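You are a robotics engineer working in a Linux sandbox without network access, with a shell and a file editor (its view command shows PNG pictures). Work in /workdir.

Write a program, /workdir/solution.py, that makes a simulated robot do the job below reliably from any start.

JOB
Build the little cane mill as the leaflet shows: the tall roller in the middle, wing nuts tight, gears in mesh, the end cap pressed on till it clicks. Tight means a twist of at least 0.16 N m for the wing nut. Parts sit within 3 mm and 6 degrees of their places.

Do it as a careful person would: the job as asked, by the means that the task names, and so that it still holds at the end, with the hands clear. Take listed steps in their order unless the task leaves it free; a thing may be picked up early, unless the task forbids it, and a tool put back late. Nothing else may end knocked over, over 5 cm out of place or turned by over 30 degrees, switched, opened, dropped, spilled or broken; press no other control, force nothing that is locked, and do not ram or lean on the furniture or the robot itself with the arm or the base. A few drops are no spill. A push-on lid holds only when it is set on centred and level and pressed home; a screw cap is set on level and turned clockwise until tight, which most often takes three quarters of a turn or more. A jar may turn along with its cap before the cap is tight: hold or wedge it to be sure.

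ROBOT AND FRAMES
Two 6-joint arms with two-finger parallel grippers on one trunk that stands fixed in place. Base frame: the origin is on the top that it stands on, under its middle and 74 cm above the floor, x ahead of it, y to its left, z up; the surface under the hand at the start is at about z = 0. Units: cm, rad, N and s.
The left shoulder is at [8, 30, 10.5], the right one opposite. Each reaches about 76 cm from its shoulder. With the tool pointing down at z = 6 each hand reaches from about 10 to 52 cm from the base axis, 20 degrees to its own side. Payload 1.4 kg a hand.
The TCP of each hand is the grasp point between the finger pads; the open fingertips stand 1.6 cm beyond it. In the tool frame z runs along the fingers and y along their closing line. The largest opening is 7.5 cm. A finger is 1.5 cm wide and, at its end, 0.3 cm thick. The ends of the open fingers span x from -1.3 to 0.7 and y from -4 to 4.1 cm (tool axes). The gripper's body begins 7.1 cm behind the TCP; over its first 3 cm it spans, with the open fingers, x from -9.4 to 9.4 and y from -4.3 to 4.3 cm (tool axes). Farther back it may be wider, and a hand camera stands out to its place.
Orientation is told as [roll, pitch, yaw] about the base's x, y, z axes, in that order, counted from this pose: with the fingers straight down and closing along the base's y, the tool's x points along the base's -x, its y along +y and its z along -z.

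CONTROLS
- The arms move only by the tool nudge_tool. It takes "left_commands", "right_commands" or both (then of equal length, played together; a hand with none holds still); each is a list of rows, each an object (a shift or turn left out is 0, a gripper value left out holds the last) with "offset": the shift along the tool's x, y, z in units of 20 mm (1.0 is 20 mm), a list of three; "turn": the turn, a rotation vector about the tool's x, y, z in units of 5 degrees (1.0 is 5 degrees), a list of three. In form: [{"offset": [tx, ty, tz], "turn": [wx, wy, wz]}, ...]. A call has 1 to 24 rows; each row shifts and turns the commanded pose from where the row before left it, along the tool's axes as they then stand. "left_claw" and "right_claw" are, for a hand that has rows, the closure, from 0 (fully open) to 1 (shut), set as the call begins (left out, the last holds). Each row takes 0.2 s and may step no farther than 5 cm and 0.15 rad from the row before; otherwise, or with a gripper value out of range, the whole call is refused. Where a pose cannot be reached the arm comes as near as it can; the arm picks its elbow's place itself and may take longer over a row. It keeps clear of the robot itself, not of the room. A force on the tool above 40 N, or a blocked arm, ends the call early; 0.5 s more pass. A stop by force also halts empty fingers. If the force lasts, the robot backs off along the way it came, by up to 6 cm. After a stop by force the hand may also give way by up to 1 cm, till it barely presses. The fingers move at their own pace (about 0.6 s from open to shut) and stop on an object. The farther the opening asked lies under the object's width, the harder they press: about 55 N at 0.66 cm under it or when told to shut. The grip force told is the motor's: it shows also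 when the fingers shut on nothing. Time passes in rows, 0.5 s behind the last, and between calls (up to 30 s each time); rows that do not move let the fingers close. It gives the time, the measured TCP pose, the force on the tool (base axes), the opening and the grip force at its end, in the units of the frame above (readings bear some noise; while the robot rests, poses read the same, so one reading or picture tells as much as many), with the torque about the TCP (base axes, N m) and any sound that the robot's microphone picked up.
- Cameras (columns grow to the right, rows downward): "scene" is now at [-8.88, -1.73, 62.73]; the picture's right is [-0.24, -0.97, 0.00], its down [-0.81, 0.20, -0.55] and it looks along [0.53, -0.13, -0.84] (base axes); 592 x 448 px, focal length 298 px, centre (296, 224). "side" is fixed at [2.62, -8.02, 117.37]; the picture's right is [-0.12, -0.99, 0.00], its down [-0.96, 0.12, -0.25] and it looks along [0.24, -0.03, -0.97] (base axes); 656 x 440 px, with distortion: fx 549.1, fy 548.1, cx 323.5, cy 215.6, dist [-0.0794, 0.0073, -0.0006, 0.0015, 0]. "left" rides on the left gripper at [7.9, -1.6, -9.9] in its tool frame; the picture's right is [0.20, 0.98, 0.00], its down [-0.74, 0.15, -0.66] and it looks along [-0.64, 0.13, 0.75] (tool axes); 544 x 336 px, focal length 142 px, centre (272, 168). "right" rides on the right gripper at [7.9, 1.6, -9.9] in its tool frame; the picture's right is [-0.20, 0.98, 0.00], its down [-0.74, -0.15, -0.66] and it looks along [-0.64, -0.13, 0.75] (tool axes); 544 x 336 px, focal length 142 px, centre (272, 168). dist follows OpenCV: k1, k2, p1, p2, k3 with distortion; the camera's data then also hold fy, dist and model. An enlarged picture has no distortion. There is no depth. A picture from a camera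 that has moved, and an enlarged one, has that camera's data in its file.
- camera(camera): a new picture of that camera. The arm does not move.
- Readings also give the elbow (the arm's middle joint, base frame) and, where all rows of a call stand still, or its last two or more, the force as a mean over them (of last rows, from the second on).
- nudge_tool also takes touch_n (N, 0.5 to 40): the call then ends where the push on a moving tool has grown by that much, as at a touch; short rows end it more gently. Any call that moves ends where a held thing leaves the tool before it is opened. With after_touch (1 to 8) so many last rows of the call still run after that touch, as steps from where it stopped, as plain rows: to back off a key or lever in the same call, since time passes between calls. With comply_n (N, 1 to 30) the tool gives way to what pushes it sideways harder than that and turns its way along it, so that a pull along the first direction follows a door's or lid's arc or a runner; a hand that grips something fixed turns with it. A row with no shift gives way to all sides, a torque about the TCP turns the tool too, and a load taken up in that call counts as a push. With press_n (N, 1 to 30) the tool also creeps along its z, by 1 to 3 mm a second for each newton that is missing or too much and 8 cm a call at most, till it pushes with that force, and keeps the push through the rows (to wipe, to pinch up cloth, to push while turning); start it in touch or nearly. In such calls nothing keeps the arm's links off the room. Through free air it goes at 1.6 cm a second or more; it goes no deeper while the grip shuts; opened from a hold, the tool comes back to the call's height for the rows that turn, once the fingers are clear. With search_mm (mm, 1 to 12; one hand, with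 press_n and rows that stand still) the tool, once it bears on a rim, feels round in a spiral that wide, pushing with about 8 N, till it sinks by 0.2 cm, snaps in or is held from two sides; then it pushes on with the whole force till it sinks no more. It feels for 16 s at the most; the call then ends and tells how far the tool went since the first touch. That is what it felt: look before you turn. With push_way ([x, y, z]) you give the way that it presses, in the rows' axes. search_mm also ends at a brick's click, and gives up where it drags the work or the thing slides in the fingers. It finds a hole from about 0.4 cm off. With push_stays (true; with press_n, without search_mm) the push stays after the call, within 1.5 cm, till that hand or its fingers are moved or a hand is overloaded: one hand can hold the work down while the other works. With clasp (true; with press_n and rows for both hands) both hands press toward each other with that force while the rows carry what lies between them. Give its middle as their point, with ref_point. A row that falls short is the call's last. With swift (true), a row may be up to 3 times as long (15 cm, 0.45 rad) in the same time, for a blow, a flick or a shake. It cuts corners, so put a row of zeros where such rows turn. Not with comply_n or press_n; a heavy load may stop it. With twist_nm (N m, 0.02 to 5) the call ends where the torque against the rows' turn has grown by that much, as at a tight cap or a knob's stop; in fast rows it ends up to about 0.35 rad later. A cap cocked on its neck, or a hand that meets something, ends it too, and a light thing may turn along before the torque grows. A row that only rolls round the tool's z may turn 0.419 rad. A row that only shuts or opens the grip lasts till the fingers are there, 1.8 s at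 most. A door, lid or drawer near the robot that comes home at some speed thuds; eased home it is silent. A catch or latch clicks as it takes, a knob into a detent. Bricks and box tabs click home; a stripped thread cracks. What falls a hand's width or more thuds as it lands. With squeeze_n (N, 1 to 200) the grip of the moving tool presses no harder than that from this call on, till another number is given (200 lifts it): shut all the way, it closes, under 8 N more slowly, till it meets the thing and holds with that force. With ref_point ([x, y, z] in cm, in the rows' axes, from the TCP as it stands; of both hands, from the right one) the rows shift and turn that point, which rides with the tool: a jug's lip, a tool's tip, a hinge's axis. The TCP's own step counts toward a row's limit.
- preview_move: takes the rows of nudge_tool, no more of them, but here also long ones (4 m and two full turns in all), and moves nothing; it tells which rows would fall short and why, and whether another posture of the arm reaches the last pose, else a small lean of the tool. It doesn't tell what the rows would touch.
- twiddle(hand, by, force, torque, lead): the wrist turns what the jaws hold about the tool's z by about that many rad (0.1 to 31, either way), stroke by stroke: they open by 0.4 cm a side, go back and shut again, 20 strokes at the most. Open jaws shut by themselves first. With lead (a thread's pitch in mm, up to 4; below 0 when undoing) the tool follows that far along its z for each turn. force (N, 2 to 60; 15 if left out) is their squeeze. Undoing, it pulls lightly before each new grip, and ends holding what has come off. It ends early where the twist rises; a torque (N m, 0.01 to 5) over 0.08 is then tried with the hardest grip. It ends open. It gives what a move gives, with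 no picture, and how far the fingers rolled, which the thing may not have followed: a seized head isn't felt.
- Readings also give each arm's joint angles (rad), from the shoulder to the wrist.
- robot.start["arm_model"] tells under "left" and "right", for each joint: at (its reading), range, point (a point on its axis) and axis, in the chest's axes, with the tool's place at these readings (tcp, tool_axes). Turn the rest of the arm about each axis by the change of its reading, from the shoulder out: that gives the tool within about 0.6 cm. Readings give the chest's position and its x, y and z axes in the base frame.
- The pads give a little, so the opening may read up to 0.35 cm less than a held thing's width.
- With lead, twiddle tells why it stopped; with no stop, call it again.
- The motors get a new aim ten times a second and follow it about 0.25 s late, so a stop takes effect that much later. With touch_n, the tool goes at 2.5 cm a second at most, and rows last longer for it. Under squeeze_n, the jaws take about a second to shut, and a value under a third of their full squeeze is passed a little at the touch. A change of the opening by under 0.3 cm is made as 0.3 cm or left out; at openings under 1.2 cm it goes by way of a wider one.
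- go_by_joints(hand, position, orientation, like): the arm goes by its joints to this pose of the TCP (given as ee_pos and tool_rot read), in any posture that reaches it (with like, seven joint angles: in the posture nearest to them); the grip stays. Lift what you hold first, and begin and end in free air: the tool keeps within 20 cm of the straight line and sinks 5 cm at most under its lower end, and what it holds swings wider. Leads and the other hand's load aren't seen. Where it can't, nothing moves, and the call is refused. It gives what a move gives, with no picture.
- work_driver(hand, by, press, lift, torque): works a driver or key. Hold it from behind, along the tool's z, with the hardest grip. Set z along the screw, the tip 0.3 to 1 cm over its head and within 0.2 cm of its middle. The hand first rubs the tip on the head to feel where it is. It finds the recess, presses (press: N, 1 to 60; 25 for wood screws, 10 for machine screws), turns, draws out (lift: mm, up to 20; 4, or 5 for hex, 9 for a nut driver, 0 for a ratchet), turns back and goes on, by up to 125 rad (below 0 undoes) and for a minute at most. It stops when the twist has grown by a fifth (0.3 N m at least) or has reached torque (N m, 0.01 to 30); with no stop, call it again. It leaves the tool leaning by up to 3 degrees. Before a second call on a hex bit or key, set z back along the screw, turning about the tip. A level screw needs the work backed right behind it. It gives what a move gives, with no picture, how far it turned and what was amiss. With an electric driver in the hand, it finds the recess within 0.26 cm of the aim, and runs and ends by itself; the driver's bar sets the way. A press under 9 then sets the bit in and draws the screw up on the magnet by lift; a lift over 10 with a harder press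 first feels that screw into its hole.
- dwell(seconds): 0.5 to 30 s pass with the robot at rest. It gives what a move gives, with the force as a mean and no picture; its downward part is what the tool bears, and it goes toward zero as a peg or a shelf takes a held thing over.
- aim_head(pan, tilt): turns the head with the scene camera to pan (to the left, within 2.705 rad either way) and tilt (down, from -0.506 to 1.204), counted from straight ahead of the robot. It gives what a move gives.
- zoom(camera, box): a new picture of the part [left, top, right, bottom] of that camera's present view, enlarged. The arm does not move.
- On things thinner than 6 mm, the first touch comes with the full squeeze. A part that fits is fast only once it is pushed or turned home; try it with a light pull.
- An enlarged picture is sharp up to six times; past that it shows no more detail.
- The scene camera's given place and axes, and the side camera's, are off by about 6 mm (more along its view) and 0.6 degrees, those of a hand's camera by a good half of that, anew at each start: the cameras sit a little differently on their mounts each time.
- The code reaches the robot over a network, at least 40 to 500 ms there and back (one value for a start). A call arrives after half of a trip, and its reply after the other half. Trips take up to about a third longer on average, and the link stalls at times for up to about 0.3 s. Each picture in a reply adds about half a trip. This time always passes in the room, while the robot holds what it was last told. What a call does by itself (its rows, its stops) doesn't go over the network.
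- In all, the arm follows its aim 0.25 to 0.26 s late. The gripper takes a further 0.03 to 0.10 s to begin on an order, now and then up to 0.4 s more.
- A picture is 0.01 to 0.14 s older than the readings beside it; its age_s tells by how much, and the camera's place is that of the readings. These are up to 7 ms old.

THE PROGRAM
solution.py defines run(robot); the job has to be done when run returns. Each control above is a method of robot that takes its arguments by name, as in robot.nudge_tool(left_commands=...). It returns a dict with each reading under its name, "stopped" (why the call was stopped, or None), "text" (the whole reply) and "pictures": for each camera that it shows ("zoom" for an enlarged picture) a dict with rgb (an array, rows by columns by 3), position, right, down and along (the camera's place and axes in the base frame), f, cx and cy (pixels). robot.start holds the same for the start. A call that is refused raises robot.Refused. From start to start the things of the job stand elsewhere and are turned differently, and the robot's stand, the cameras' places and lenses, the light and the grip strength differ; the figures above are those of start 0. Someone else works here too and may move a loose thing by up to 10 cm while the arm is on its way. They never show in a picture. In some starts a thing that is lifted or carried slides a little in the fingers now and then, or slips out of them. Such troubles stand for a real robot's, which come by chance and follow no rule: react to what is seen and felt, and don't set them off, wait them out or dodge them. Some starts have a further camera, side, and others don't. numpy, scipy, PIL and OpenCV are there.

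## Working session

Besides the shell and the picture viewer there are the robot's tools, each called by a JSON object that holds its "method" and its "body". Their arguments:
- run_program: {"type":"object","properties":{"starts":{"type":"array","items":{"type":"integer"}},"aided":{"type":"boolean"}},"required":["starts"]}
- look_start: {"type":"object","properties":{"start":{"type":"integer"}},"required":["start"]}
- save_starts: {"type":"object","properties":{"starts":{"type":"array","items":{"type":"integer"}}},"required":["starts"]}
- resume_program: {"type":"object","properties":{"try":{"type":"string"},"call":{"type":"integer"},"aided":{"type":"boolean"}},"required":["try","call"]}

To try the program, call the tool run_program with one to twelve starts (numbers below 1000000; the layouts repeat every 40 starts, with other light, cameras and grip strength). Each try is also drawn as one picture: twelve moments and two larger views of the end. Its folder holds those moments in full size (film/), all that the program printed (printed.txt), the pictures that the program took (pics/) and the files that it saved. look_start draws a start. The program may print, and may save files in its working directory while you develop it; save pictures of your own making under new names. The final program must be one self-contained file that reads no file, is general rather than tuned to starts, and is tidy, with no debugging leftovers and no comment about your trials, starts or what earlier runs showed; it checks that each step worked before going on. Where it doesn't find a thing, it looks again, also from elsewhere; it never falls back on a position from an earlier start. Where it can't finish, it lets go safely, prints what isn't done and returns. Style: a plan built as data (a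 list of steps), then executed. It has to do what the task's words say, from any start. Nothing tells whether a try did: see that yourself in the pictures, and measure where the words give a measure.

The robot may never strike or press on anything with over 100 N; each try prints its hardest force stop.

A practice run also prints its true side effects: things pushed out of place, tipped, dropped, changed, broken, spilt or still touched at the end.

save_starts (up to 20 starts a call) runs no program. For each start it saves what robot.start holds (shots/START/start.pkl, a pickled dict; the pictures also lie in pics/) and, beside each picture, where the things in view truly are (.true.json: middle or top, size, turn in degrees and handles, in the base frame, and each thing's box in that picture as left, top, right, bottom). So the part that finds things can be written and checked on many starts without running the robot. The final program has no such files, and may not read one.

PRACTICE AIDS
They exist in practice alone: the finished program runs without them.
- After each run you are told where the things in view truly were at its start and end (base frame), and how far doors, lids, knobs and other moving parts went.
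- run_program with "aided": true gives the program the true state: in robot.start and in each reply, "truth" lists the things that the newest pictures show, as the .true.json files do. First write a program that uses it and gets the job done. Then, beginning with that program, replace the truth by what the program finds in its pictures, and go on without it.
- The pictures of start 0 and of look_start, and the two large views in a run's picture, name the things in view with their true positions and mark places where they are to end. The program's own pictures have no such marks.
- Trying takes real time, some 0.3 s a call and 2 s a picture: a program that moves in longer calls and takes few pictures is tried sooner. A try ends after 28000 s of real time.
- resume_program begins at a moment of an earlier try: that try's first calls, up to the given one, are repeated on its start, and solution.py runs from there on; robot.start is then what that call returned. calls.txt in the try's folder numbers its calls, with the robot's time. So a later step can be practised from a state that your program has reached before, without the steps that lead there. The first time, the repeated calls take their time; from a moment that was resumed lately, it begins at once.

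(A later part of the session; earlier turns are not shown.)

```bash
cd /workdir && cat src/f_world.py src/g_eyes.py
```

```text
# ---------------------------------------------------------------- what stands where, and room to move

FAR = 3.0


@dataclass(eq=False)
class Part:
    """A part at T. Once it is built in it has a seat, and may be known by a finer shape than its kind's."""
    kind: Kind
    T: np.ndarray
    seat: np.ndarray = None
    detail: Shape = None

    @property
    def middle(self):
        return apply(self.T, self.kind.middle)

    @property
    def tilt(self):
        return angle_between(self.T[:3, 2], Z)


class World:
    def __init__(self):
        self.parts, self.arms, self.mill = [], {}, np.eye(4)
        self.bystanders, self.stand = [(BOARD_SHAPE, np.eye(4))], []

    def move_mill(self, T):
        for part in self.seated():
            part.T, part.seat = T @ inv(self.mill) @ part.T, T @ inv(self.mill) @ part.seat
        self.mill = T

    def seated(self, *kinds):
        return [p for p in self.parts if p.seat is not None and (not kinds or p.kind in kinds)]

    def seated_at(self, seat, *kinds):
        return min(self.seated(*kinds), key=lambda p: np.linalg.norm(p.seat[:2, 3] - seat[:2, 3]))

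    def loose(self, kind=None):
        return [p for p in self.parts if p.seat is None and (kind is None or p.kind is kind)]

    def missing(self, kinds=KINDS):
        return [kind for kind in kinds if sum(p.kind is kind for p in self.parts) < kind.count]

    def set_stand(self, T):
        """Place the robot, whose own base frame has the pose T."""
        trunk = Shape()
        trunk.rod((0, 0, 0), (0, 0, 10), 6.0)
        trunk.rod((0, 0, 8), (-10, 0, 70), 4.0)
        self.stand = [(trunk.finish(), T)]
        for arm in self.arms.values():
            arm.stand = T

    def solids(self, without=(), fixtures=True):
        """Everything but the arms, as (shape, pose) pairs."""
        held = [arm.held for arm in self.arms.values()]
        parts = [(p.kind.solid, p.T) for p in self.parts if p not in without and p not in held]
        return parts + [(FOOT_SHAPE, self.mill)] + self.bystanders if fixtures else parts

    def covers(self, without=()):
        return self.solids(without) + [(SLAB_SHAPE, np.eye(4))]

    def distance(self, pts, solids, reach=FAR):
        return np.minimum(ground_distance(pts), self.distance_to(pts, solids, reach))

    @staticmethod
    def distance_to(pts, solids, reach=FAR):
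        """How far points (n, 3) lie from the solids; true up to `reach` (a number, or one for each)."""
        best = np.full(len(pts), 99.0)
        if not len(pts):
            return best
        low, high, most = pts.min(0), pts.max(0), np.max(reach)
        reach = np.broadcast_to(reach, len(pts))
        for shape, T in solids:
            centre, half = apply(T, shape.centre), np.abs(T[:3, :3]) @ shape.half
            if (centre + half + most < low).any() or (centre - half - most > high).any():
                continue
            near = np.flatnonzero(pts[:, 2] < centre[2] + half[2] + reach)
            for axis in (1, 0):
                near = near[abs(pts[near, axis] - centre[axis]) < half[axis] + reach[near]]
            for some in np.array_split(near, len(near) // 20000 + 1) if len(near) else ():
                best[some] = np.minimum(best[some], shape.distance(apply(inv(T), pts[some])))
        return best

    def clearance(self, T, balls, solids, reach=FAR):
        """For each pose (n, 4, 4) of a set of balls, the least gap between them and the solids."""
        pts = balls[:, :3] @ T[:, :3, :3].transpose(0, 2, 1) + T[:, None, :3, 3]
        radii = np.tile(balls[:, 3], len(T))
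        gaps = self.distance(pts.reshape(-1, 3), solids, radii + reach) - radii
        return np.minimum(gaps.reshape(len(T), len(balls)).min(1, initial=reach), reach)

    def arm_clearance(self, arm, q, opening, without=(), load=None, reach=FAR):
        """For readings (n, 6), the least gap round the arm, its hand and the balls that it carries."""
        points, axes, T = arm.chain(q)
        solids = self.solids(without) + self.stand
        balls = hand_balls(arm.side, round(opening, 1))
        gaps = self.clearance(T, balls if load is None else np.vstack([balls, load]), solids, reach)
        ends = link_ends(points, axes)
        for (a, b, r), count in zip(ends[2:], (5, 3, 3)):
            pts = np.linspace(a, b, count).reshape(-1, 3)
            gaps = np.minimum(gaps, self.distance(pts, solids, r + reach).reshape(count, len(q)).min(0) - r)
        outer = np.array([CAMERA_BOX[arm.side], (0, 0, 0), (-8, 3, -6.5), (-8, -3, -6.5), (0, 4, -6), (0, -4, -6)])
        outer = outer @ T[:, :3, :3].transpose(0, 2, 1) + T[:, None, :3, 3]
        for a, b, r in ends[:2]:
            along, off = (b - a)[:, None], outer - a[:, None]
            share = np.clip((off * along).sum(-1) / (along * along).sum(-1), 0, 1)
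            gaps = np.minimum(gaps, np.linalg.norm(off - share[..., None] * along, axis=-1).min(1) - r - 3.0)
        return gaps

    @staticmethod
    def load_of(arm):
        """Balls round the part that an arm holds, in the tool's frame."""
        skin = apply(arm.in_hand, arm.held.kind.skin[::2]) if arm.held else np.zeros((0, 3))
        return np.column_stack([skin, np.full(len(skin), 0.1)])

    def find_path(self, arm, goal, opening):
        """Joint readings from where the arm is to the goal, clear of everything."""
        start, load, rng = arm.q, self.load_of(arm), np.random.default_rng(1)
        ends = np.array([start, goal])
        end_gaps, end_places = self.arm_clearance(arm, ends, opening, load=load), arm.tool_at(ends)[:, :3, 3]

        def length(path):
            return float(np.linalg.norm(np.diff(path, axis=0) * [45, 45, 35, 20, 18, 8], axis=1).sum())

        def room_to_spare(q):
            away = np.linalg.norm(arm.tool_at(q)[:, None, :3, 3] - end_places, axis=-1)
            needed = np.minimum((0.8 * end_gaps - 0.1 + growth * away).min(1), margin)
            return self.arm_clearance(arm, q, opening, load=load) - needed

        def free(a, b):
            q = np.linspace(a, b, math.ceil(length([a, b])) + 2)
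            return room_to_spare(q[len(q) // 8::len(q) // 4 + 1]).min() > 0 and room_to_spare(q).min() > 0

        def onward(paths, spread):
            """Some of the paths, carried on by a step up or aside into more room."""
            longer = []
            for path in paths:
                q, T = path[-1], arm.tool_at(path[-1])
                lifted, room = arm.joints(np.array([shifted(T, Z * height) for height in (2.5, 5, 8, 12)]))
                lifts = rng.uniform(0, 1, (24, 1)) * [0, -0.5, -0.15, 0.1, 0, 0]
                vias = np.clip(q + lifts + rng.normal(0, spread, (24, 6)), JOINT_LOW + 0.1, JOINT_HIGH - 0.1)
                vias = np.vstack([lifted[room > 0.03], vias[vias[:, 2] > 0.6]])
                gaps = self.arm_clearance(arm, vias, opening, load=load)
                longer += [(length(path + [via]) - 25 * room, path + [via]) for via, room in zip(vias, gaps)]
            longer.sort(key=lambda pair: pair[0])
            return list(itertools.islice((path for _, path in longer[:30] if free(*path[-2:])), 6))

        for growth, margin in ((0.3, 2.2), (0.12, 1.5), (0.04, 0.8)):
            firsts, lasts = [[start]], [[goal]]
            for spread in (None, 0.04, 0.15, 0.35):
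                known = len(firsts), len(lasts)
                if spread:
                    firsts += onward(firsts[:1] + firsts[1:][-6::2], spread)
                    lasts += onward(lasts[:1] + lasts[1:][-6::2], spread)
                pairs = [(a, b) for i, a in enumerate(firsts) for j, b in enumerate(lasts)
                         if not spread or i >= known[0] or j >= known[1]]
                for a, b in sorted(pairs, key=lambda ab: length(ab[0] + ab[1][::-1])):
                    if free(a[-1], b[-1]):
                        return a + b[::-1]
        raise Trouble(f"no free way for the {arm.side} arm")


# ---------------------------------------------------------------- telling the parts in pictures

HUES = {"red": (-16, 10), "bronze": (12, 41), "yellow": (43, 85)}


def ramp(x, zero, one):
    return np.clip((x - zero) / (one - zero), 0, 1)


def grey_of(rgb):
    """The colour that grey things have in a picture."""
    pixels = rgb[::3, ::3, :3].reshape(-1, 3).astype(np.float32)
    dull = pixels[np.ptp(pixels, axis=1) < 0.4 * pixels.max(1)]
    return np.maximum(np.median(dull if len(dull) else pixels, 0), 20)


def colour_share(view, colour):
    """How much each pixel looks like that colour, from 0 to 1."""
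    balanced = cv2.GaussianBlur(view.rgb.astype(np.float32), (0, 0), 0.8) / view.grey
    hue, vividness, light = cv2.split(cv2.cvtColor(balanced.astype(np.float32), cv2.COLOR_RGB2HSV))
    if colour == "black":
        return ramp(light, 0.8, 0.5) * ramp(vividness * light, 0.25, 0.15)
    hue, (low, high) = (hue + 60) % 360 - 60, HUES[colour]
    return ramp(vividness, 0.3, 0.5) * ramp(light, 0.08, 0.2) * ramp(hue, low - 4, low + 4) * ramp(hue, high + 4, high - 4)


def edge_field(view, blur, known):
    """At each pixel, twice the angle of the edge there, as a vector as long as the edge is clear."""
    image = view.level(max(0.7, 0.4 * blur))
    gx, gy = (cv2.Sobel(image, cv2.CV_32F, dx, 1 - dx, scale=max(1.0, 0.4 * blur) / 8) for dx in (1, 0))
    xx, yy, xy = (cv2.transform(product, np.ones((1, 3))) for product in (gx * gx, gy * gy, gx * gy))
    power = xx + yy + (0.9 + 0.014 * image[..., 0]) ** 2
    field = np.dstack([xx - yy, 2 * xy]) * (~silhouette(view, known + view.covers, 2) / power)[..., None]
    return cv2.GaussianBlur(field, (0, 0), blur)


def silhouette(view, solids, grow=0):
    mask = np.zeros(view.rgb.shape[:2], np.uint8)
    for shape, T in solids:
        M = inv(view.C) @ T
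        for hull in shape.hulls:
            seen = apply(M, hull)
            if seen[:, 2].max() > 1:
                corners = np.clip(view.pixels(seen), -9000, 9000).round().astype(np.int32)
                cv2.fillConvexPoly(mask, cv2.convexHull(corners), 1)
    return (cv2.dilate(mask, np.ones((2 * grow + 1,) * 2, np.uint8)) if grow else mask) > 0


def sample(image, uv):
    return cv2.remap(image.astype(np.float32, copy=False), uv.astype(np.float32), None, cv2.INTER_LINEAR)


def match(view, field, shape, T, offsets):
    """How well a shape's edges agree with an edge field at T moved by each offset, and their length."""
    sighting = Sighting(view, shape, [T], most=90, pitch=0.25 * view.scale(T[:3, 3]))
    _, uv, normals, _ = sighting.trace(False)
    if len(uv) < 8:
        return np.zeros(len(offsets)), 0.0
    middle = apply(T, shape.centre)
    uv, shifts = uv.astype(np.float32), (view.project(middle + offsets) - view.project(middle)).astype(np.float32)
    got = cv2.remap(field, shifts[:, :1] + uv[:, 0], shifts[:, 1:] + uv[:, 1], cv2.INTER_NEAREST)
    twice = np.column_stack([normals[:, 0] ** 2 - normals[:, 1] ** 2, 2 * normals[:, 0] * normals[:, 1]])
    return got.reshape(len(offsets), -1) @ twice.ravel().astype(np.float32) / len(uv), sighting.length


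def orientations(kind):
    """The ways in which a part may lie, in steps that shift its ends by a few mm."""
    step = min(0.5 / kind.shape.radius, 25 * DEG)

    def steps(span, size):
        return np.linspace(0, span, max(1, round(span / size)), endpoint=False)

    rolls = steps(2 * math.pi / kind.turns, min(step, 10 * DEG if kind is GEAR else 1)) if kind.turns < 24 else [0.0]
    return [rot(Z * azimuth) @ rot(Y * tilt * DEG) @ rot(Z * (roll - azimuth)) for tilt in kind.tilts
            for azimuth in steps(2 * math.pi * (tilt % 180 > 0), step / max(math.sin(tilt * DEG), 0.3))
            for roll in (rolls[:3] if kind is GEAR else rolls)]


def guesses(kind, views, point, reach, known, count=5):
    """The poses near a point at which a part's edges best agree with the views."""
    fields = [edge_field(view, 0.09 * view.scale(point), known) for view in views]
    line = np.arange(-reach, reach + 0.01, 0.1 + 0.03 * reach)
    grid = np.stack(np.meshgrid(line, line), -1).reshape(-1, 2)
    grid = grid[np.linalg.norm(grid, axis=1) <= reach]
    grids = [grid @ view.C[:3, :2].T for view in views]
    found = []
    for R in orientations(kind):
        T = resting(kind, R, point)
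        middle, merit = apply(T, kind.middle), 0.0
        A, b = np.diag([0.001, 0.001, 0.03]), np.zeros(3)
        sights = []
        for view, field, offsets in zip(views, fields, grids):
            agreement, length = match(view, field, kind.pattern, T, offsets)
            if agreement.max() > 0.12:
                best = offsets[agreement.argmax()]
                ray = unit(middle + best - view.C[:3, 3])
                across = np.eye(3) - np.outer(ray, ray)
                A, b = A + across, b + across @ best
                merit += (agreement.max() - 0.12) * length
                sights.append((across, best, length))
        shift = np.linalg.solve(A, b)
        merit -= sum(0.1 * length * min(np.linalg.norm(across @ (shift - best)) / 0.3, 2) ** 2
                     for across, best, length in sights)
        found.append((merit, shifted(T, shift)))
    kept = []
    for _, T in sorted(found, key=lambda pair: -pair[0]):
        if len(kept) < count and all(unlikeness(kind, T, other) > 0.4 for other in kept):
            kept.append(T)
    return kept


def unlikeness(kind, A, B):
    """By how much (cm) two poses of a part differ in the room that they take."""
    return float(kind.shape.distance(apply(inv(A) @ B, kind.skin)).max())


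def evidence(kind, fit, T, others):
    """How much of the pictures a fitted part explains."""
    total = sum((support - 0.22) * s.length for support, s in zip(fit.support, fit.sightings))
    if kind.colour in HUES or kind.colour == "black":
        for view in (s.view for s in fit.sightings):
            inside = silhouette(view, [(kind.shape, T)]) & ~silhouette(view, others + view.covers)
            total += 1.5 * (colour_share(view, kind.colour)[inside] - 0.4).sum() / view.scale(T[:3, 3]) ** 2
    return total


def fit_part(kind, views, T, covers, shift=0.25, turn=None, scales=(1.0, 0.3, 0.0)):
    turn = min(8.0, 20.0 / kind.shape.radius) if turn is None else turn
    unknown = Unknown(T, shift, turn, about=apply(T, kind.middle))
    fit = Fit([Sighting(view, kind.shape, [unknown], covers=covers, most=300) for view in views], [unknown])
    return fit.run(scales), unknown.T


def identify(world, kinds, views, point, reach):
    """The part near a point that best explains the views, with the fit's score and the evidence for it."""
    covers, known, tried = world.covers(), world.solids(fixtures=False), []
    for kind in kinds:
        for T in guesses(kind, views, point, reach, known):
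            fit, T = fit_part(kind, views, T, covers)
            skin = apply(T, kind.skin)
            amiss = max(-world.distance(skin, known).min(), world.distance(skin, world.solids()).min())
            tried.append((evidence(kind, fit, T, covers) - 15 * max(amiss - 0.4, 0), fit.score, Part(kind, T)))
    return max(tried, key=lambda entry: entry[0])


# ---------------------------------------------------------------- the cameras

AREA = (-22.0, 36.0, -56.0, 58.0)
SEARCHES = [[BRIDGE, CRANK], [BUSH, NUT], [CAP], [KING_ROLLER, SIDE_ROLLER], [GEAR], [SPACER]]


class Eyes:
    def __init__(self, link, world):
        self.link, self.world, self.lenses = link, world, link.robot.start["pictures"]
        self.fixes = {camera: np.eye(4) for camera in self.lenses if camera not in world.arms}
        self.greys = {}

    def place(self, camera):
        if camera in self.fixes:
            return self.fixes[camera] @ camera_pose(self.lenses[camera])
        return self.world.arms[camera].tool @ self.world.arms[camera].mount

    def shoot(self, camera, point, height):
        """An enlarged picture that spans about so many cm from top to bottom round a point."""
        lens, C = self.lenses[camera], self.place(camera)
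        size, seen = np.array(lens["rgb"].shape[1::-1]), apply(inv(C), point)
        depth = max(seen[2], 1.0)
        flat = seen[:2] / depth
        k1, k2 = lens["dist"][:2] if lens.get("dist") is not None else (0.0, 0.0)
        middle = lens["f"] * flat * (1 + k1 * (flat @ flat) + k2 * (flat @ flat) ** 2) + (lens["cx"], lens["cy"])
        half = size / 2 * np.clip(height * lens["f"] / depth / size[1], 1 / 6, 0.98)
        middle = np.clip(middle, half, size - half)
        picture = self.link.call("zoom", camera=camera, box=[*(middle - half), *(middle + half)])["pictures"]["zoom"]
        if camera not in self.greys or height > 30:
            self.greys[camera] = grey_of(picture["rgb"])
        covers = [cover for arm in self.world.arms.values() for cover in arm.covers(camera != arm.side)]
        return View(picture, C, camera, covers, self.greys[camera])

    def shoot_fixed(self, point, height):
        return [self.shoot(camera, point, height) for camera in self.fixes]

    def find_mill(self):
        """Set the world frame on the mill's foot, and put the fixed cameras right by it."""
        view = self.shoot("scene", np.array([33.0, -10.0, 2.0]), 90.0)
        xy = np.stack(np.meshgrid(np.arange(10, 62, 0.25), np.arange(-55, 45, 0.25), indexing="ij"), -1)
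        red = sample(colour_share(view, "red"), view.project(np.dstack([xy, 0 * xy[..., 0] + 2.7]))) > 0.5
        red = cv2.morphologyEx(ndimage.binary_fill_holes(red).astype(np.uint8), cv2.MORPH_OPEN, np.ones((26, 26), np.uint8))
        labels, count = ndimage.label(red)
        if not count:
            raise Trouble("the mill's foot is not in sight")
        patch = xy[labels == 1 + np.bincount(labels[red > 0] - 1).argmax()]
        long_way = np.linalg.eigh(np.cov(patch.T))[1][:, 1]
        guess = pose([*patch.mean(0), -TABLE], rot(Z * wrap(heading(long_way) - math.pi / 2, math.pi)))
        for camera in list(self.fixes):
            tiles = [self.shoot(camera, apply(guess, (4, y, 2)), 47.0) for y in (36, -35, 0)]
            mill, (score, _) = max(((T, (fit.score, fit)) for T, fit in (self._fit_mill(tiles, guess, k) for k in (1, 1.7))),
                                   key=lambda entry: entry[1][0])
            self.fixes[camera] = inv(mill)
            if score < 0.28:
                del self.fixes[camera]
        if not self.fixes:
            raise Trouble("the mill's foot can't be made out")
        mills = [inv(fix) for fix in self.fixes.values()]
        mill = pose(np.mean([T[:3, 3] for T in mills], 0), rot(Z * np.mean([heading(T[:3, 0]) for T in mills])))
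        mill[2, 3] = -TABLE
        self.world.set_stand(inv(mill))

    @staticmethod
    def _fit_mill(tiles, guess, spread):
        mill = Unknown(guess, 1.0 * spread, [0.8, 0.8, 1.5 * spread])
        sightings = [Sighting(view, shape, [mill], most=400) for view in tiles for shape in (FOOT_SHAPE, BOARD_SHAPE)]
        fit = Fit(sightings, [mill]).run((1.0, 0.5, 0.2, 0.05, 0.0))
        return mill.T, fit

    def check_mill(self, spread=0.3):
        """See whether the foot has shifted on the board."""
        world = self.world
        mill = Unknown(world.mill, [spread, spread, 0.01], [0.01, 0.01, 4 * spread])
        covers = world.solids(fixtures=False)
        fit = Fit([Sighting(view, FOOT_SHAPE, [mill], covers=covers) for view in self.shoot_fixed(world.mill[:3, 3] + 3 * Z, 26.0)],
                  [mill]).run((1.0, 0.5, 0.2, 0.0, 0.0))
        far, turn = gap(mill.T, world.mill)
        say("mill %.2f" % fit.score, fit.counts, mill.T[:3, 3], "%.2f" % (heading(mill.T[:3, 0]) / DEG))  # DEV
        if fit.score > 0.3 and sum(fit.counts) > 150 and far + 10 * turn > 0.2:
            world.move_mill(mill.T)

    def find_flats(self, roller):
        """See how the six-sided end of a seated roller is turned."""
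        shape = roller.detail = SHAFT_SHAPES[roller.kind.name]
        views, covers = self.shoot_fixed(apply(roller.seat, shape.centre), 8.0), self.world.covers([roller])
        tried = []
        for turn in range(0, 60, 10):
            place = Unknown(roller.seat @ spin(turn * DEG), [0.1, 0.1, 0.04], [0.01, 0.01, 4.0])
            cameras = [Unknown(view.C, 0.05, 0.001) for view in views]
            fit = Fit([Sighting(view, shape, [place], [camera], covers, pitch=1.0) for view, camera in zip(views, cameras)],
                      [place] + cameras).run((1.0, 0.3, 0.0, 0.0))
            tried.append((fit.score, rotvec(inv(roller.seat) @ place.T)[2], fit))
        score, turn, fit = max(tried, key=lambda entry: entry[0])
        roller.T = roller.seat = roller.seat @ spin(turn)
        say("flats", ["%.0f:%.2f" % (t[1] / DEG, t[0]) for t in tried], "-> %.1f" % (wrap(heading(roller.T[:3, 0]), 60 * DEG) / DEG), fit.counts)  # DEV
        show("flats", fit)  # DEV
        return heading(roller.T[:3, 0])

    def check_parts(self):
        """Look again at the loose parts, and forget those that aren't where they were."""
        for part in self.world.loose():
            views = self.shoot_fixed(part.middle, 2 * part.kind.shape.radius + 6)
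            fit, T = fit_part(part.kind, views, part.T, self.world.covers([part]), 0.15, 2.0)
            say("   still", part.kind.name, "%.2f" % fit.score, fit.counts, apply(T, part.kind.middle) - part.middle)  # DEV
            if sum(fit.counts) > 60 and fit.score < 0.3:
                self.world.parts.remove(part)

    def tiles(self):
        return [view for y in (37, -35, 1) for view in self.shoot_fixed(np.array([5.0, y, 2.0]), 52.0)]

    def find_bystanders(self, tiles):
        """The leaflet and the cloth, which the arms keep clear of."""
        views = self.shoot_fixed(np.array([28.0, 0.0, 10.0]), 50.0)
        fits = []
        for x in (21.0, 24.0):
            stand = Unknown(pose((x, 0, TABLE)), [2.0, 3.0, 0.05], [0.1, 0.1, 4.0])
            fit = Fit([Sighting(view, LEAFLET_SHAPE, [stand]) for view in views], [stand]).run((1.0, 0.5, 0.2, 0.05, 0.0))
            fits.append((fit.score, stand.T))
        score, T = max(fits, key=lambda pair: pair[0])
        self.world.bystanders.append((LEAFLET_SHAPE, T))
        xy = area_grid(0.5, 10.0)
        yellow = self._cue(tiles, lambda view: colour_share(view, "yellow"), xy, 2.5, [])
        labels, count = ndimage.label(ndimage.binary_opening(yellow > 0.4, iterations=3))
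        for label in range(1, count + 1):
            if (labels == label).sum() > 150:
                centre, radius = cv2.minEnclosingCircle(xy[labels == label].astype(np.float32))
                self.world.bystanders.append((heap_shape(radius + 0.5), pose((*centre, TABLE))))
        return score

    def _cue(self, views, paint, xy, height, known):
        """What the views' paint shows at that height over each place, leaving out what is known."""
        pts = np.dstack([xy, ground(xy) + height])
        total, weight = 0.0, 1e-6
        for view in views:
            uv = view.project(pts)
            seen = view.inside(uv) & (sample(silhouette(view, view.covers, 12), uv) < 0.5)
            total = total + seen * sample(paint(view) * ~silhouette(view, known, 2), uv)
            weight = weight + seen
        return total / weight

    def _template_cue(self, views, kind, xy):
        """For each place, how well the best of a few poses of a part agrees with the views, and its height."""
        known = self.world.solids(fixtures=False) + [(FOOT_SHAPE, self.world.mill), (RIM_SHAPE, np.eye(4))]
        fields = [edge_field(view, 0.16 * view.scale(np.zeros(3)), known)
                  * ~silhouette(view, view.covers, 25)[..., None] for view in views]
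        best, heights = np.zeros(xy.shape[:2]), np.zeros(xy.shape[:2])
        turns = [np.eye(3)] + [rot(Z * azimuth * DEG) @ rot(Y * 90 * DEG) for azimuth in range(0, 180, 20)]
        for i, j in itertools.product(range(0, xy.shape[0], 40), range(0, xy.shape[1], 40)):
            patch, cells = xy[i:i + 40, j:j + 40], np.s_[i:i + 40, j:j + 40]
            centre = np.array([*patch.mean((0, 1)), 0.0])
            offsets = np.dstack([patch, ground(patch)]).reshape(-1, 3) - centre
            pairs = nearest_views(views, fields, centre)
            for R in turns if pairs else ():
                height = -((kind.skin - kind.middle) @ R[2]).min()
                T = pose(centre + Z * height - R @ kind.middle, R)
                each = np.array([match(view, field, kind.pattern, T, offsets)[0] for view, field in pairs])
                got = (each.mean(0) + each.max(0)).reshape(patch.shape[:2]) / 2
                heights[cells] = np.where(got > best[cells], height, heights[cells])
                best[cells] = np.maximum(got, best[cells])
        return best, heights

    def candidates(self, views, kind):
        """Points where the views seem to show such a part that isn't known yet, the likeliest first."""
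        xy, height = area_grid(0.3), 1.2
        if kind.colour in ("steel", "grey"):
            cue, height = self._template_cue(views, kind, xy)
            least = 0.15
        else:
            known = self.world.solids() + [(RIM_SHAPE, np.eye(4))]
            blur, least = {"red": (4.0, 0.04), "black": (1.3, 0.4)}.get(kind.colour, (0.7, 0.06))
            cue = self._cue(views, lambda view: colour_share(view, kind.colour), xy, height, known)
            cue = ndimage.gaussian_filter(cue, blur / 0.3)
        peaks = (cue == ndimage.maximum_filter(cue, 11)) & (cue > least)
        pts = np.dstack([xy, ground(xy) + height])[peaks][np.argsort(-cue[peaks])]
        return pts[self.world.distance(pts, self.world.solids()) > 0.4]

    def survey(self, views, close_up):
        """Find the parts that aren't known yet; close_up(point, height) gives views of a point."""
        for kinds in SEARCHES:
            checked, doubtful, points = [], [], None
            while self.world.missing(kinds) and len(checked) < 9:
                if points is None:
                    points = list(self.candidates(views, kinds[-1]))
                points = [p for p in points if all(np.linalg.norm(p - q) > 1.5 for q in checked)]
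                if not points:
                    break
                checked.append(points[0])
                wanted, size = self.world.missing(kinds), max(kind.shape.radius for kind in kinds)
                worth, score, part = identify(self.world, wanted, close_up(points[0], 2 * size + 6), points[0],
                                              1.2 + 0.25 * size)
                say("  ", points[0], part.kind.name, "score %.2f worth %.1f" % (score, worth), part.middle, "%.0f" % (part.tilt / DEG))  # DEV
                if score > 0.36 and worth > 9:
                    self.world.parts.append(part)
                    points = None
                elif score > 0.28 and worth > 5:
                    doubtful.append((worth, part))
            for _, part in sorted(doubtful, key=lambda pair: -pair[0]):
                apart = all(np.linalg.norm(part.middle - other.middle) > 2.0 for other in self.world.parts)
                if apart and self.world.missing([part.kind]):
                    self.world.parts.append(part)


def area_grid(pitch, margin=0.0):
    x0, x1, y0, y1 = AREA
    return np.stack(np.meshgrid(np.arange(x0, x1 + margin, pitch), np.arange(y0, y1, pitch), indexing="ij"), -1)


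def nearest_views(views, fields, point):
    """For each camera, the view that has the point nearest to its middle, with its field."""
    best = {}
    for view, field in zip(views, fields):
        off = np.abs(view.project(np.array(point)) / view.size - 0.5).max()
        if off < best.get(view.camera, (0.55,))[0]:
            best[view.camera] = (off, view, field)
    return [entry[1:] for entry in best.values()]
```

```bash
cd /workdir && cat src/h_plan.py src/i_steps.py
```

```text
# ---------------------------------------------------------------- choosing grips and ways

APPROACH = 4.0
REGRASP_COST = 4.0
LEAST_PLAY = 0.6
NUT_OPENING = 5.3


@dataclass(eq=False)
class Spot:
    """A pose in which a part is picked up or let go, good as well after each 1/turns of a turn round its axis.
    Its way from there is told as (height, turn) pairs. Let go there, it comes to lie at `rest`."""
    T: np.ndarray
    turns: int
    way: tuple = ((0.0, 0.0), (3.0, 0.0))
    rest: object = None
    cost: float = 0.0
    socket: bool = False

    def poses(self):
        return self.T @ np.array([spin(2 * math.pi * k / self.turns) for k in range(self.turns)])


@dataclass
class Grips:
    """Poses of the tool in a part's frame, with the part's width there and a cost for each."""
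    poses: np.ndarray
    widths: np.ndarray
    costs: np.ndarray


def station(T, height, turn=0.0):
    return pose(Z * height) @ T @ spin(turn)


@lru_cache(maxsize=None)
def grips_of(kind):
    found = []
    for hold in kind.holds:
        balls = hand_balls("right", hold.width + 0.3), hand_balls("left", hold.width + 0.3)
        balls = np.vstack([np.vstack(balls) - (0, 0, back, 0) for back in (0, 1, 2, 3)])
        for bearing, lean in itertools.product(hold.headings, range(-175, 180, 5) if kind.turns == 2 else range(-170, 181, 10)):
            y = rot(Z * bearing * DEG) @ X
            R = frame((0, 0, 0), rot(y * lean * DEG) @ -Z, y)[:3, :3]
            for depth, cost in ((1.35, 0.9), (1.1, 0.4), (0.7, 0.1), (0.2, 0.0)):
                G = pose(hold.point - R @ (0.3 * depth - 0.45, 0, depth), R)
                if (kind.solid.distance(apply(G, balls[:, :3])) - balls[:, 3]).min() > 0.08:
                    found.append((G, hold.width, hold.cost + cost))
    return Grips(*(np.array(column) for column in zip(*found)))


def levelled(kind, T):
    """The same pose of a round part, turned so that its x axis is level."""
    if kind.turns < 24 or math.hypot(T[2, 0], T[2, 1]) < 0.05:
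        return T
    return T @ spin(math.atan2(-T[2, 0], T[2, 1]))


def strain(world, arm, stations, openings, without=()):
    """What it costs to take the tool through each column of poses (stations, n, 4, 4); infinite where it can't be."""
    q, room = arm.joints(stations)
    room, costs = room.min(0), np.full(len(openings), np.inf)
    for opening in np.unique(openings[room > 0.07]):
        some = np.flatnonzero((openings == opening) & (room > 0.07))
        some = some[world.clearance(stations[0, some], hand_balls(arm.side, opening), []) > 0.1]
        gaps = np.full(len(some), 1.0)
        for at in q:
            gaps = np.minimum(gaps, world.arm_clearance(arm, at[some], opening, without, reach=1.0))
            some, gaps = some[gaps > 0.1], gaps[gaps > 0.1]
        costs[some] = 0.15 / gaps + 0.1 / room[some]
    return costs


def rate(world, arm, part, spot, grips):
    """For each grip, what it costs to have it at a spot, and the part's pose there at that cost."""
    places = spot.poses()
    up = (places[:, None] @ grips.poses).reshape(-1, 4, 4)[:, 2]
    widths, costs = np.tile(grips.widths, len(places)), np.full(len(up), np.inf)
    hanging = (widths > 1.2) | (part.kind.colour != "steel") | (spot.T[2, 2] > 0.9)
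    alive = (up[:, 2] < 0.2) & (abs(up[:, 1]) < 0.6) & hanging
    stations = [(station(places, *point)[:, None] @ grips.poses).reshape(-1, 4, 4)[alive] for point in spot.way]
    stations = np.array(stations + [stations[0] @ pose(-Z * APPROACH)])
    costs[alive] = strain(world, arm, stations, np.round(widths[alive] + LEAST_PLAY, 1), [part])
    costs = (costs + 1.5 * up[:, 1] ** 2 + (0.5 + 2.5 * spot.socket) * (1 + up[:, 2])).reshape(len(places), -1)
    return costs.min(0) + spot.cost, places[costs.argmin(0)]


def fingertip_at(point, lean):
    """The tool's pose with its fingertips on a point, closing along y and leaning that far toward x."""
    R = frame((0, 0, 0), rot(Y * -lean) @ -Z, Y)[:3, :3]
    return pose(point - R @ FINGERTIP, R)


def widest_sweep(world, seat, nut):
    """The arm and the grip that can turn a nut on its stud the farthest, and from which bearing to which."""
    bearings, options = np.arange(0, 360, 4) * DEG, []
    for arm, lean in itertools.product(world.arms.values(), np.arange(5, 41, 5) * DEG):
        grip = fingertip_at(0.55 * Z, lean)
        stations = np.array([[station(seat, height, bearing) @ grip for bearing in bearings] for height in (0, 1.6)])
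        costs = sum(strain(world, arm, stations, np.full(len(bearings), opening), [nut]) for opening in (1.8, NUT_OPENING))
        runs, _ = ndimage.label(np.tile(costs < np.inf, 2))
        if runs.any():
            run = np.flatnonzero(runs == 1 + np.bincount(runs[runs > 0] - 1).argmax()) * 4 * DEG
            spare = max(np.ptp(run) - 184 * DEG, 0) / 2
            options.append((min(np.ptp(run), 184 * DEG) + 0.2 * spare - 0.5 * lean, arm, grip, run[-1] - spare, run[0] + spare))
    if not options:
        raise Trouble("no hand can turn the wing nut")
    return max(options, key=lambda option: option[0])[1:]


def free_places(world, part):
    """Places on the board or the table with room to lay a part down and take it again."""
    xy, solids = area_grid(2.0).reshape(-1, 2), world.solids([part]) + world.stand
    x0, x1, y0, y1 = BOARD
    beyond = np.maximum(np.maximum(x0 - xy[:, 0], xy[:, 0] - x1), np.maximum(y0 - xy[:, 1], xy[:, 1] - y1))
    room = np.min([World.distance_to(np.column_stack([xy, ground(xy) + z]), solids, 10.0) for z in (0.5, 3.0)], 0)
    usable = (room > 3.2) & (abs(beyond) > 3.5) & (xy[:, 0] > -19) & (xy[:, 0] < 28) & (abs(xy[:, 1]) < 46)
    reaches = [np.linalg.norm(xy - apply(arm.stand, ARM_BASE[arm.side])[:2], axis=1) for arm in world.arms.values()]
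    places = []
    for reach in reaches + [np.maximum(*reaches)]:
        merit = np.minimum(room, 5.0 + part.kind.shape.radius / 2) - 0.2 * abs(reach - 30) - 1.0 * (beyond > 0)
        merit[~usable] = -np.inf
        for _ in range(3):
            if merit.max() > -np.inf:
                places.append(xy[merit.argmax()])
                merit[np.linalg.norm(xy - places[-1], axis=1) < 8] = -np.inf
    return np.unique(places, axis=0)


def way_stations(world, part):
    """Spots where a part can be let go to be taken anew."""
    kind, spots, solids = part.kind, [], world.solids([part]) + world.stand
    for xy in free_places(world, part):
        rests = {}
        for bearing, (let_go, rest) in itertools.product(range(0, 360, 30), kind.lays):
            on_end = let_go % 180 == 0
            if on_end and bearing >= (360 // kind.turns if kind.turns < 6 else 1):
                continue
            T = resting(kind, rot(Z * bearing * DEG) @ rot(X * let_go * DEG), xy)
            skin = apply(T, kind.skin)
            low = skin[:, 2] < skin[:, 2].min() + 0.5
            if np.ptp(ground(skin[low])) > 0 or skin[:, 2].min() > ground(xy) + 0.05 or World.distance_to(skin, solids).min() < 0.9:
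                continue
            spot = Spot(T, kind.turns if on_end else 2, cost=0.04 * abs(let_go - rest) + 0.5 * (rest % 180 > 0))
            key = (rest, bearing if rest % 180 or on_end else 0)
            spot.rest = rests.setdefault(key, spot) if let_go == rest else rests.get(key)
            if spot.rest:
                spots.append(spot)
    if kind.colour == "steel":
        for xy in HOLDERS:
            if World.distance_to(np.array([(*xy, 5.0)]), world.solids([part], False), 9.0)[0] > 2.8:
                spots.append(Spot(pose((*xy, 0.1)), 24, socket=True, cost=0.5))
                spots[-1].rest = spots[-1]
    return spots


class Route:
    """How to get a part to one of some goals: in one grip if that is easy, else by way of other spots."""

    def __init__(self, world, part, goals, avoid=()):
        self.world, self.part, self.grips = world, part, grips_of(part.kind)
        part.T = levelled(part.kind, part.T)
        start = Spot(part.T, part.kind.turns)
        self.spots, self.onward = list(goals), np.zeros(len(goals))
        take, poses = self._rate(start)
        for side, tool in avoid:
            turn = np.trace((poses @ self.grips.poses)[:, :3, :3] @ tool[:3, :3].T, axis1=1, axis2=2)
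            take = take + 3.0 * (turn > 2.85) * np.repeat([arm == side for arm in world.arms], len(self.grips.costs))
        take = take + np.tile(self.grips.costs, 2)
        put = np.array([self._rate(goal)[0] for goal in goals])
        if take.min() < np.inf and (take + put).min() > REGRASP_COST + 2.0:
            put = self._add_stations(put)
        total = take + (put + self.onward[:, None]).min(0)
        best = int(total.argmin())
        self.cost, self.arm = total[best], list(world.arms.values())[best // len(self.grips.costs)]
        self.grip, self.width = self.grips.poses[best % len(self.grips.costs)], self.grips.widths[best % len(self.grips.costs)]
        self.start = poses[best]

    def _rate(self, spot):
        rated = [rate(self.world, arm, self.part, spot, self.grips) for arm in self.world.arms.values()]
        return [np.concatenate(column) for column in zip(*rated)]

    def _add_stations(self, put):
        goals, stations = len(self.spots), way_stations(self.world, self.part)
        self.spots += stations
        put = np.vstack([put] + [self._rate(spot)[0] for spot in stations])
        take = put[[self.spots.index(spot.rest) for spot in stations]] + np.tile(self.grips.costs, 2) + REGRASP_COST
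        self.onward = np.r_[self.onward, np.full(len(stations), np.inf)]
        for _ in range(4):
            self.onward[goals:] = (take + (put + self.onward[:, None]).min(0)).min(1)
        return put

    def next_spot(self, grip):
        """Where to let the part go, as it is gripped now: the spot and the part's pose there."""
        grips, options = Grips(grip[None], np.array([self.width]), np.zeros(1)), []
        for index in np.argsort(self.onward):
            if self.onward[index] < min([option[0] for option in options], default=np.inf):
                cost, poses = rate(self.world, self.arm, self.part, self.spots[index], grips)
                options.append((cost[0] + self.onward[index], self.spots[index], poses[0]))
        cost, spot, T = min(options, key=lambda option: option[0])
        return (spot, T) if cost < np.inf else (None, None)


# ---------------------------------------------------------------- the plan


@dataclass(eq=False)
class Step:
    """What to do with a part: its seat on the foot, its heading there (degrees), and the heights over
    the seat at which it may catch on its way down."""
    name: str
    skill: str
    kind: Kind
    seat: tuple
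    ledges: tuple = ()
    heading: float = 0.0


PLAN = [
    Step("put in the middle bush", "slip_on", BUSH, (0, 0, 1.1), (1.4,)),
    Step("put in the right bush", "slip_on", BUSH, (0, -5, 1.1), (1.4,)),
    Step("put in the left bush", "slip_on", BUSH, (0, 5, 1.1), (1.4,)),
    Step("put in the tall roller", "slip_on", KING_ROLLER, (0, 0, 1.4), (2.0,)),
    Step("put in the right roller", "slip_on", SIDE_ROLLER, (0, -5, 1.4), (2.0,)),
    Step("put in the left roller", "slip_on", SIDE_ROLLER, (0, 5, 1.4), (2.0,)),
    Step("put on the right spacer", "slip_on", SPACER, (0, -10.8, 2.55), (10.35,)),
    Step("put on the left spacer", "slip_on", SPACER, (0, 10.8, 2.55), (10.35,)),
    Step("put on the bridge", "lay_bridge", BRIDGE, (0, 0, 10.05), (6.45, 5.55, 3.15, 2.85)),
    Step("start the right wing nut", "screw_on", NUT, (0, -10.8, 11.1), (1.8, 0.8)),
    Step("tighten the right wing nut", "tighten", NUT, (0, -10.8, 11.1)),
    Step("start the left wing nut", "screw_on", NUT, (0, 10.8, 11.1), (1.8, 0.8)),
    Step("tighten the left wing nut", "tighten", NUT, (0, 10.8, 11.1)),
    Step("put on the middle gear", "key_on", GEAR, (0, 0, 11.1), (5.4, 4.5)),
    Step("mesh the right gear", "key_on", GEAR, (0, -5, 11.1), (2.1, 1.2), 15),
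    Step("mesh the left gear", "key_on", GEAR, (0, 5, 11.1), (2.1, 1.2), 15),
    Step("put on the crank", "key_on", CRANK, (0, 0, 13.5), (3.0, 2.1), 30),
    Step("set on the end cap", "slip_on", CAP, (0, 0, 15.6), (0.9,)),
    Step("press the end cap home", "press_home", CAP, (0, 0, 15.3)),
]
HOVER = 1.0
THREAD_PITCH, TIGHT = 0.125, 0.34
```

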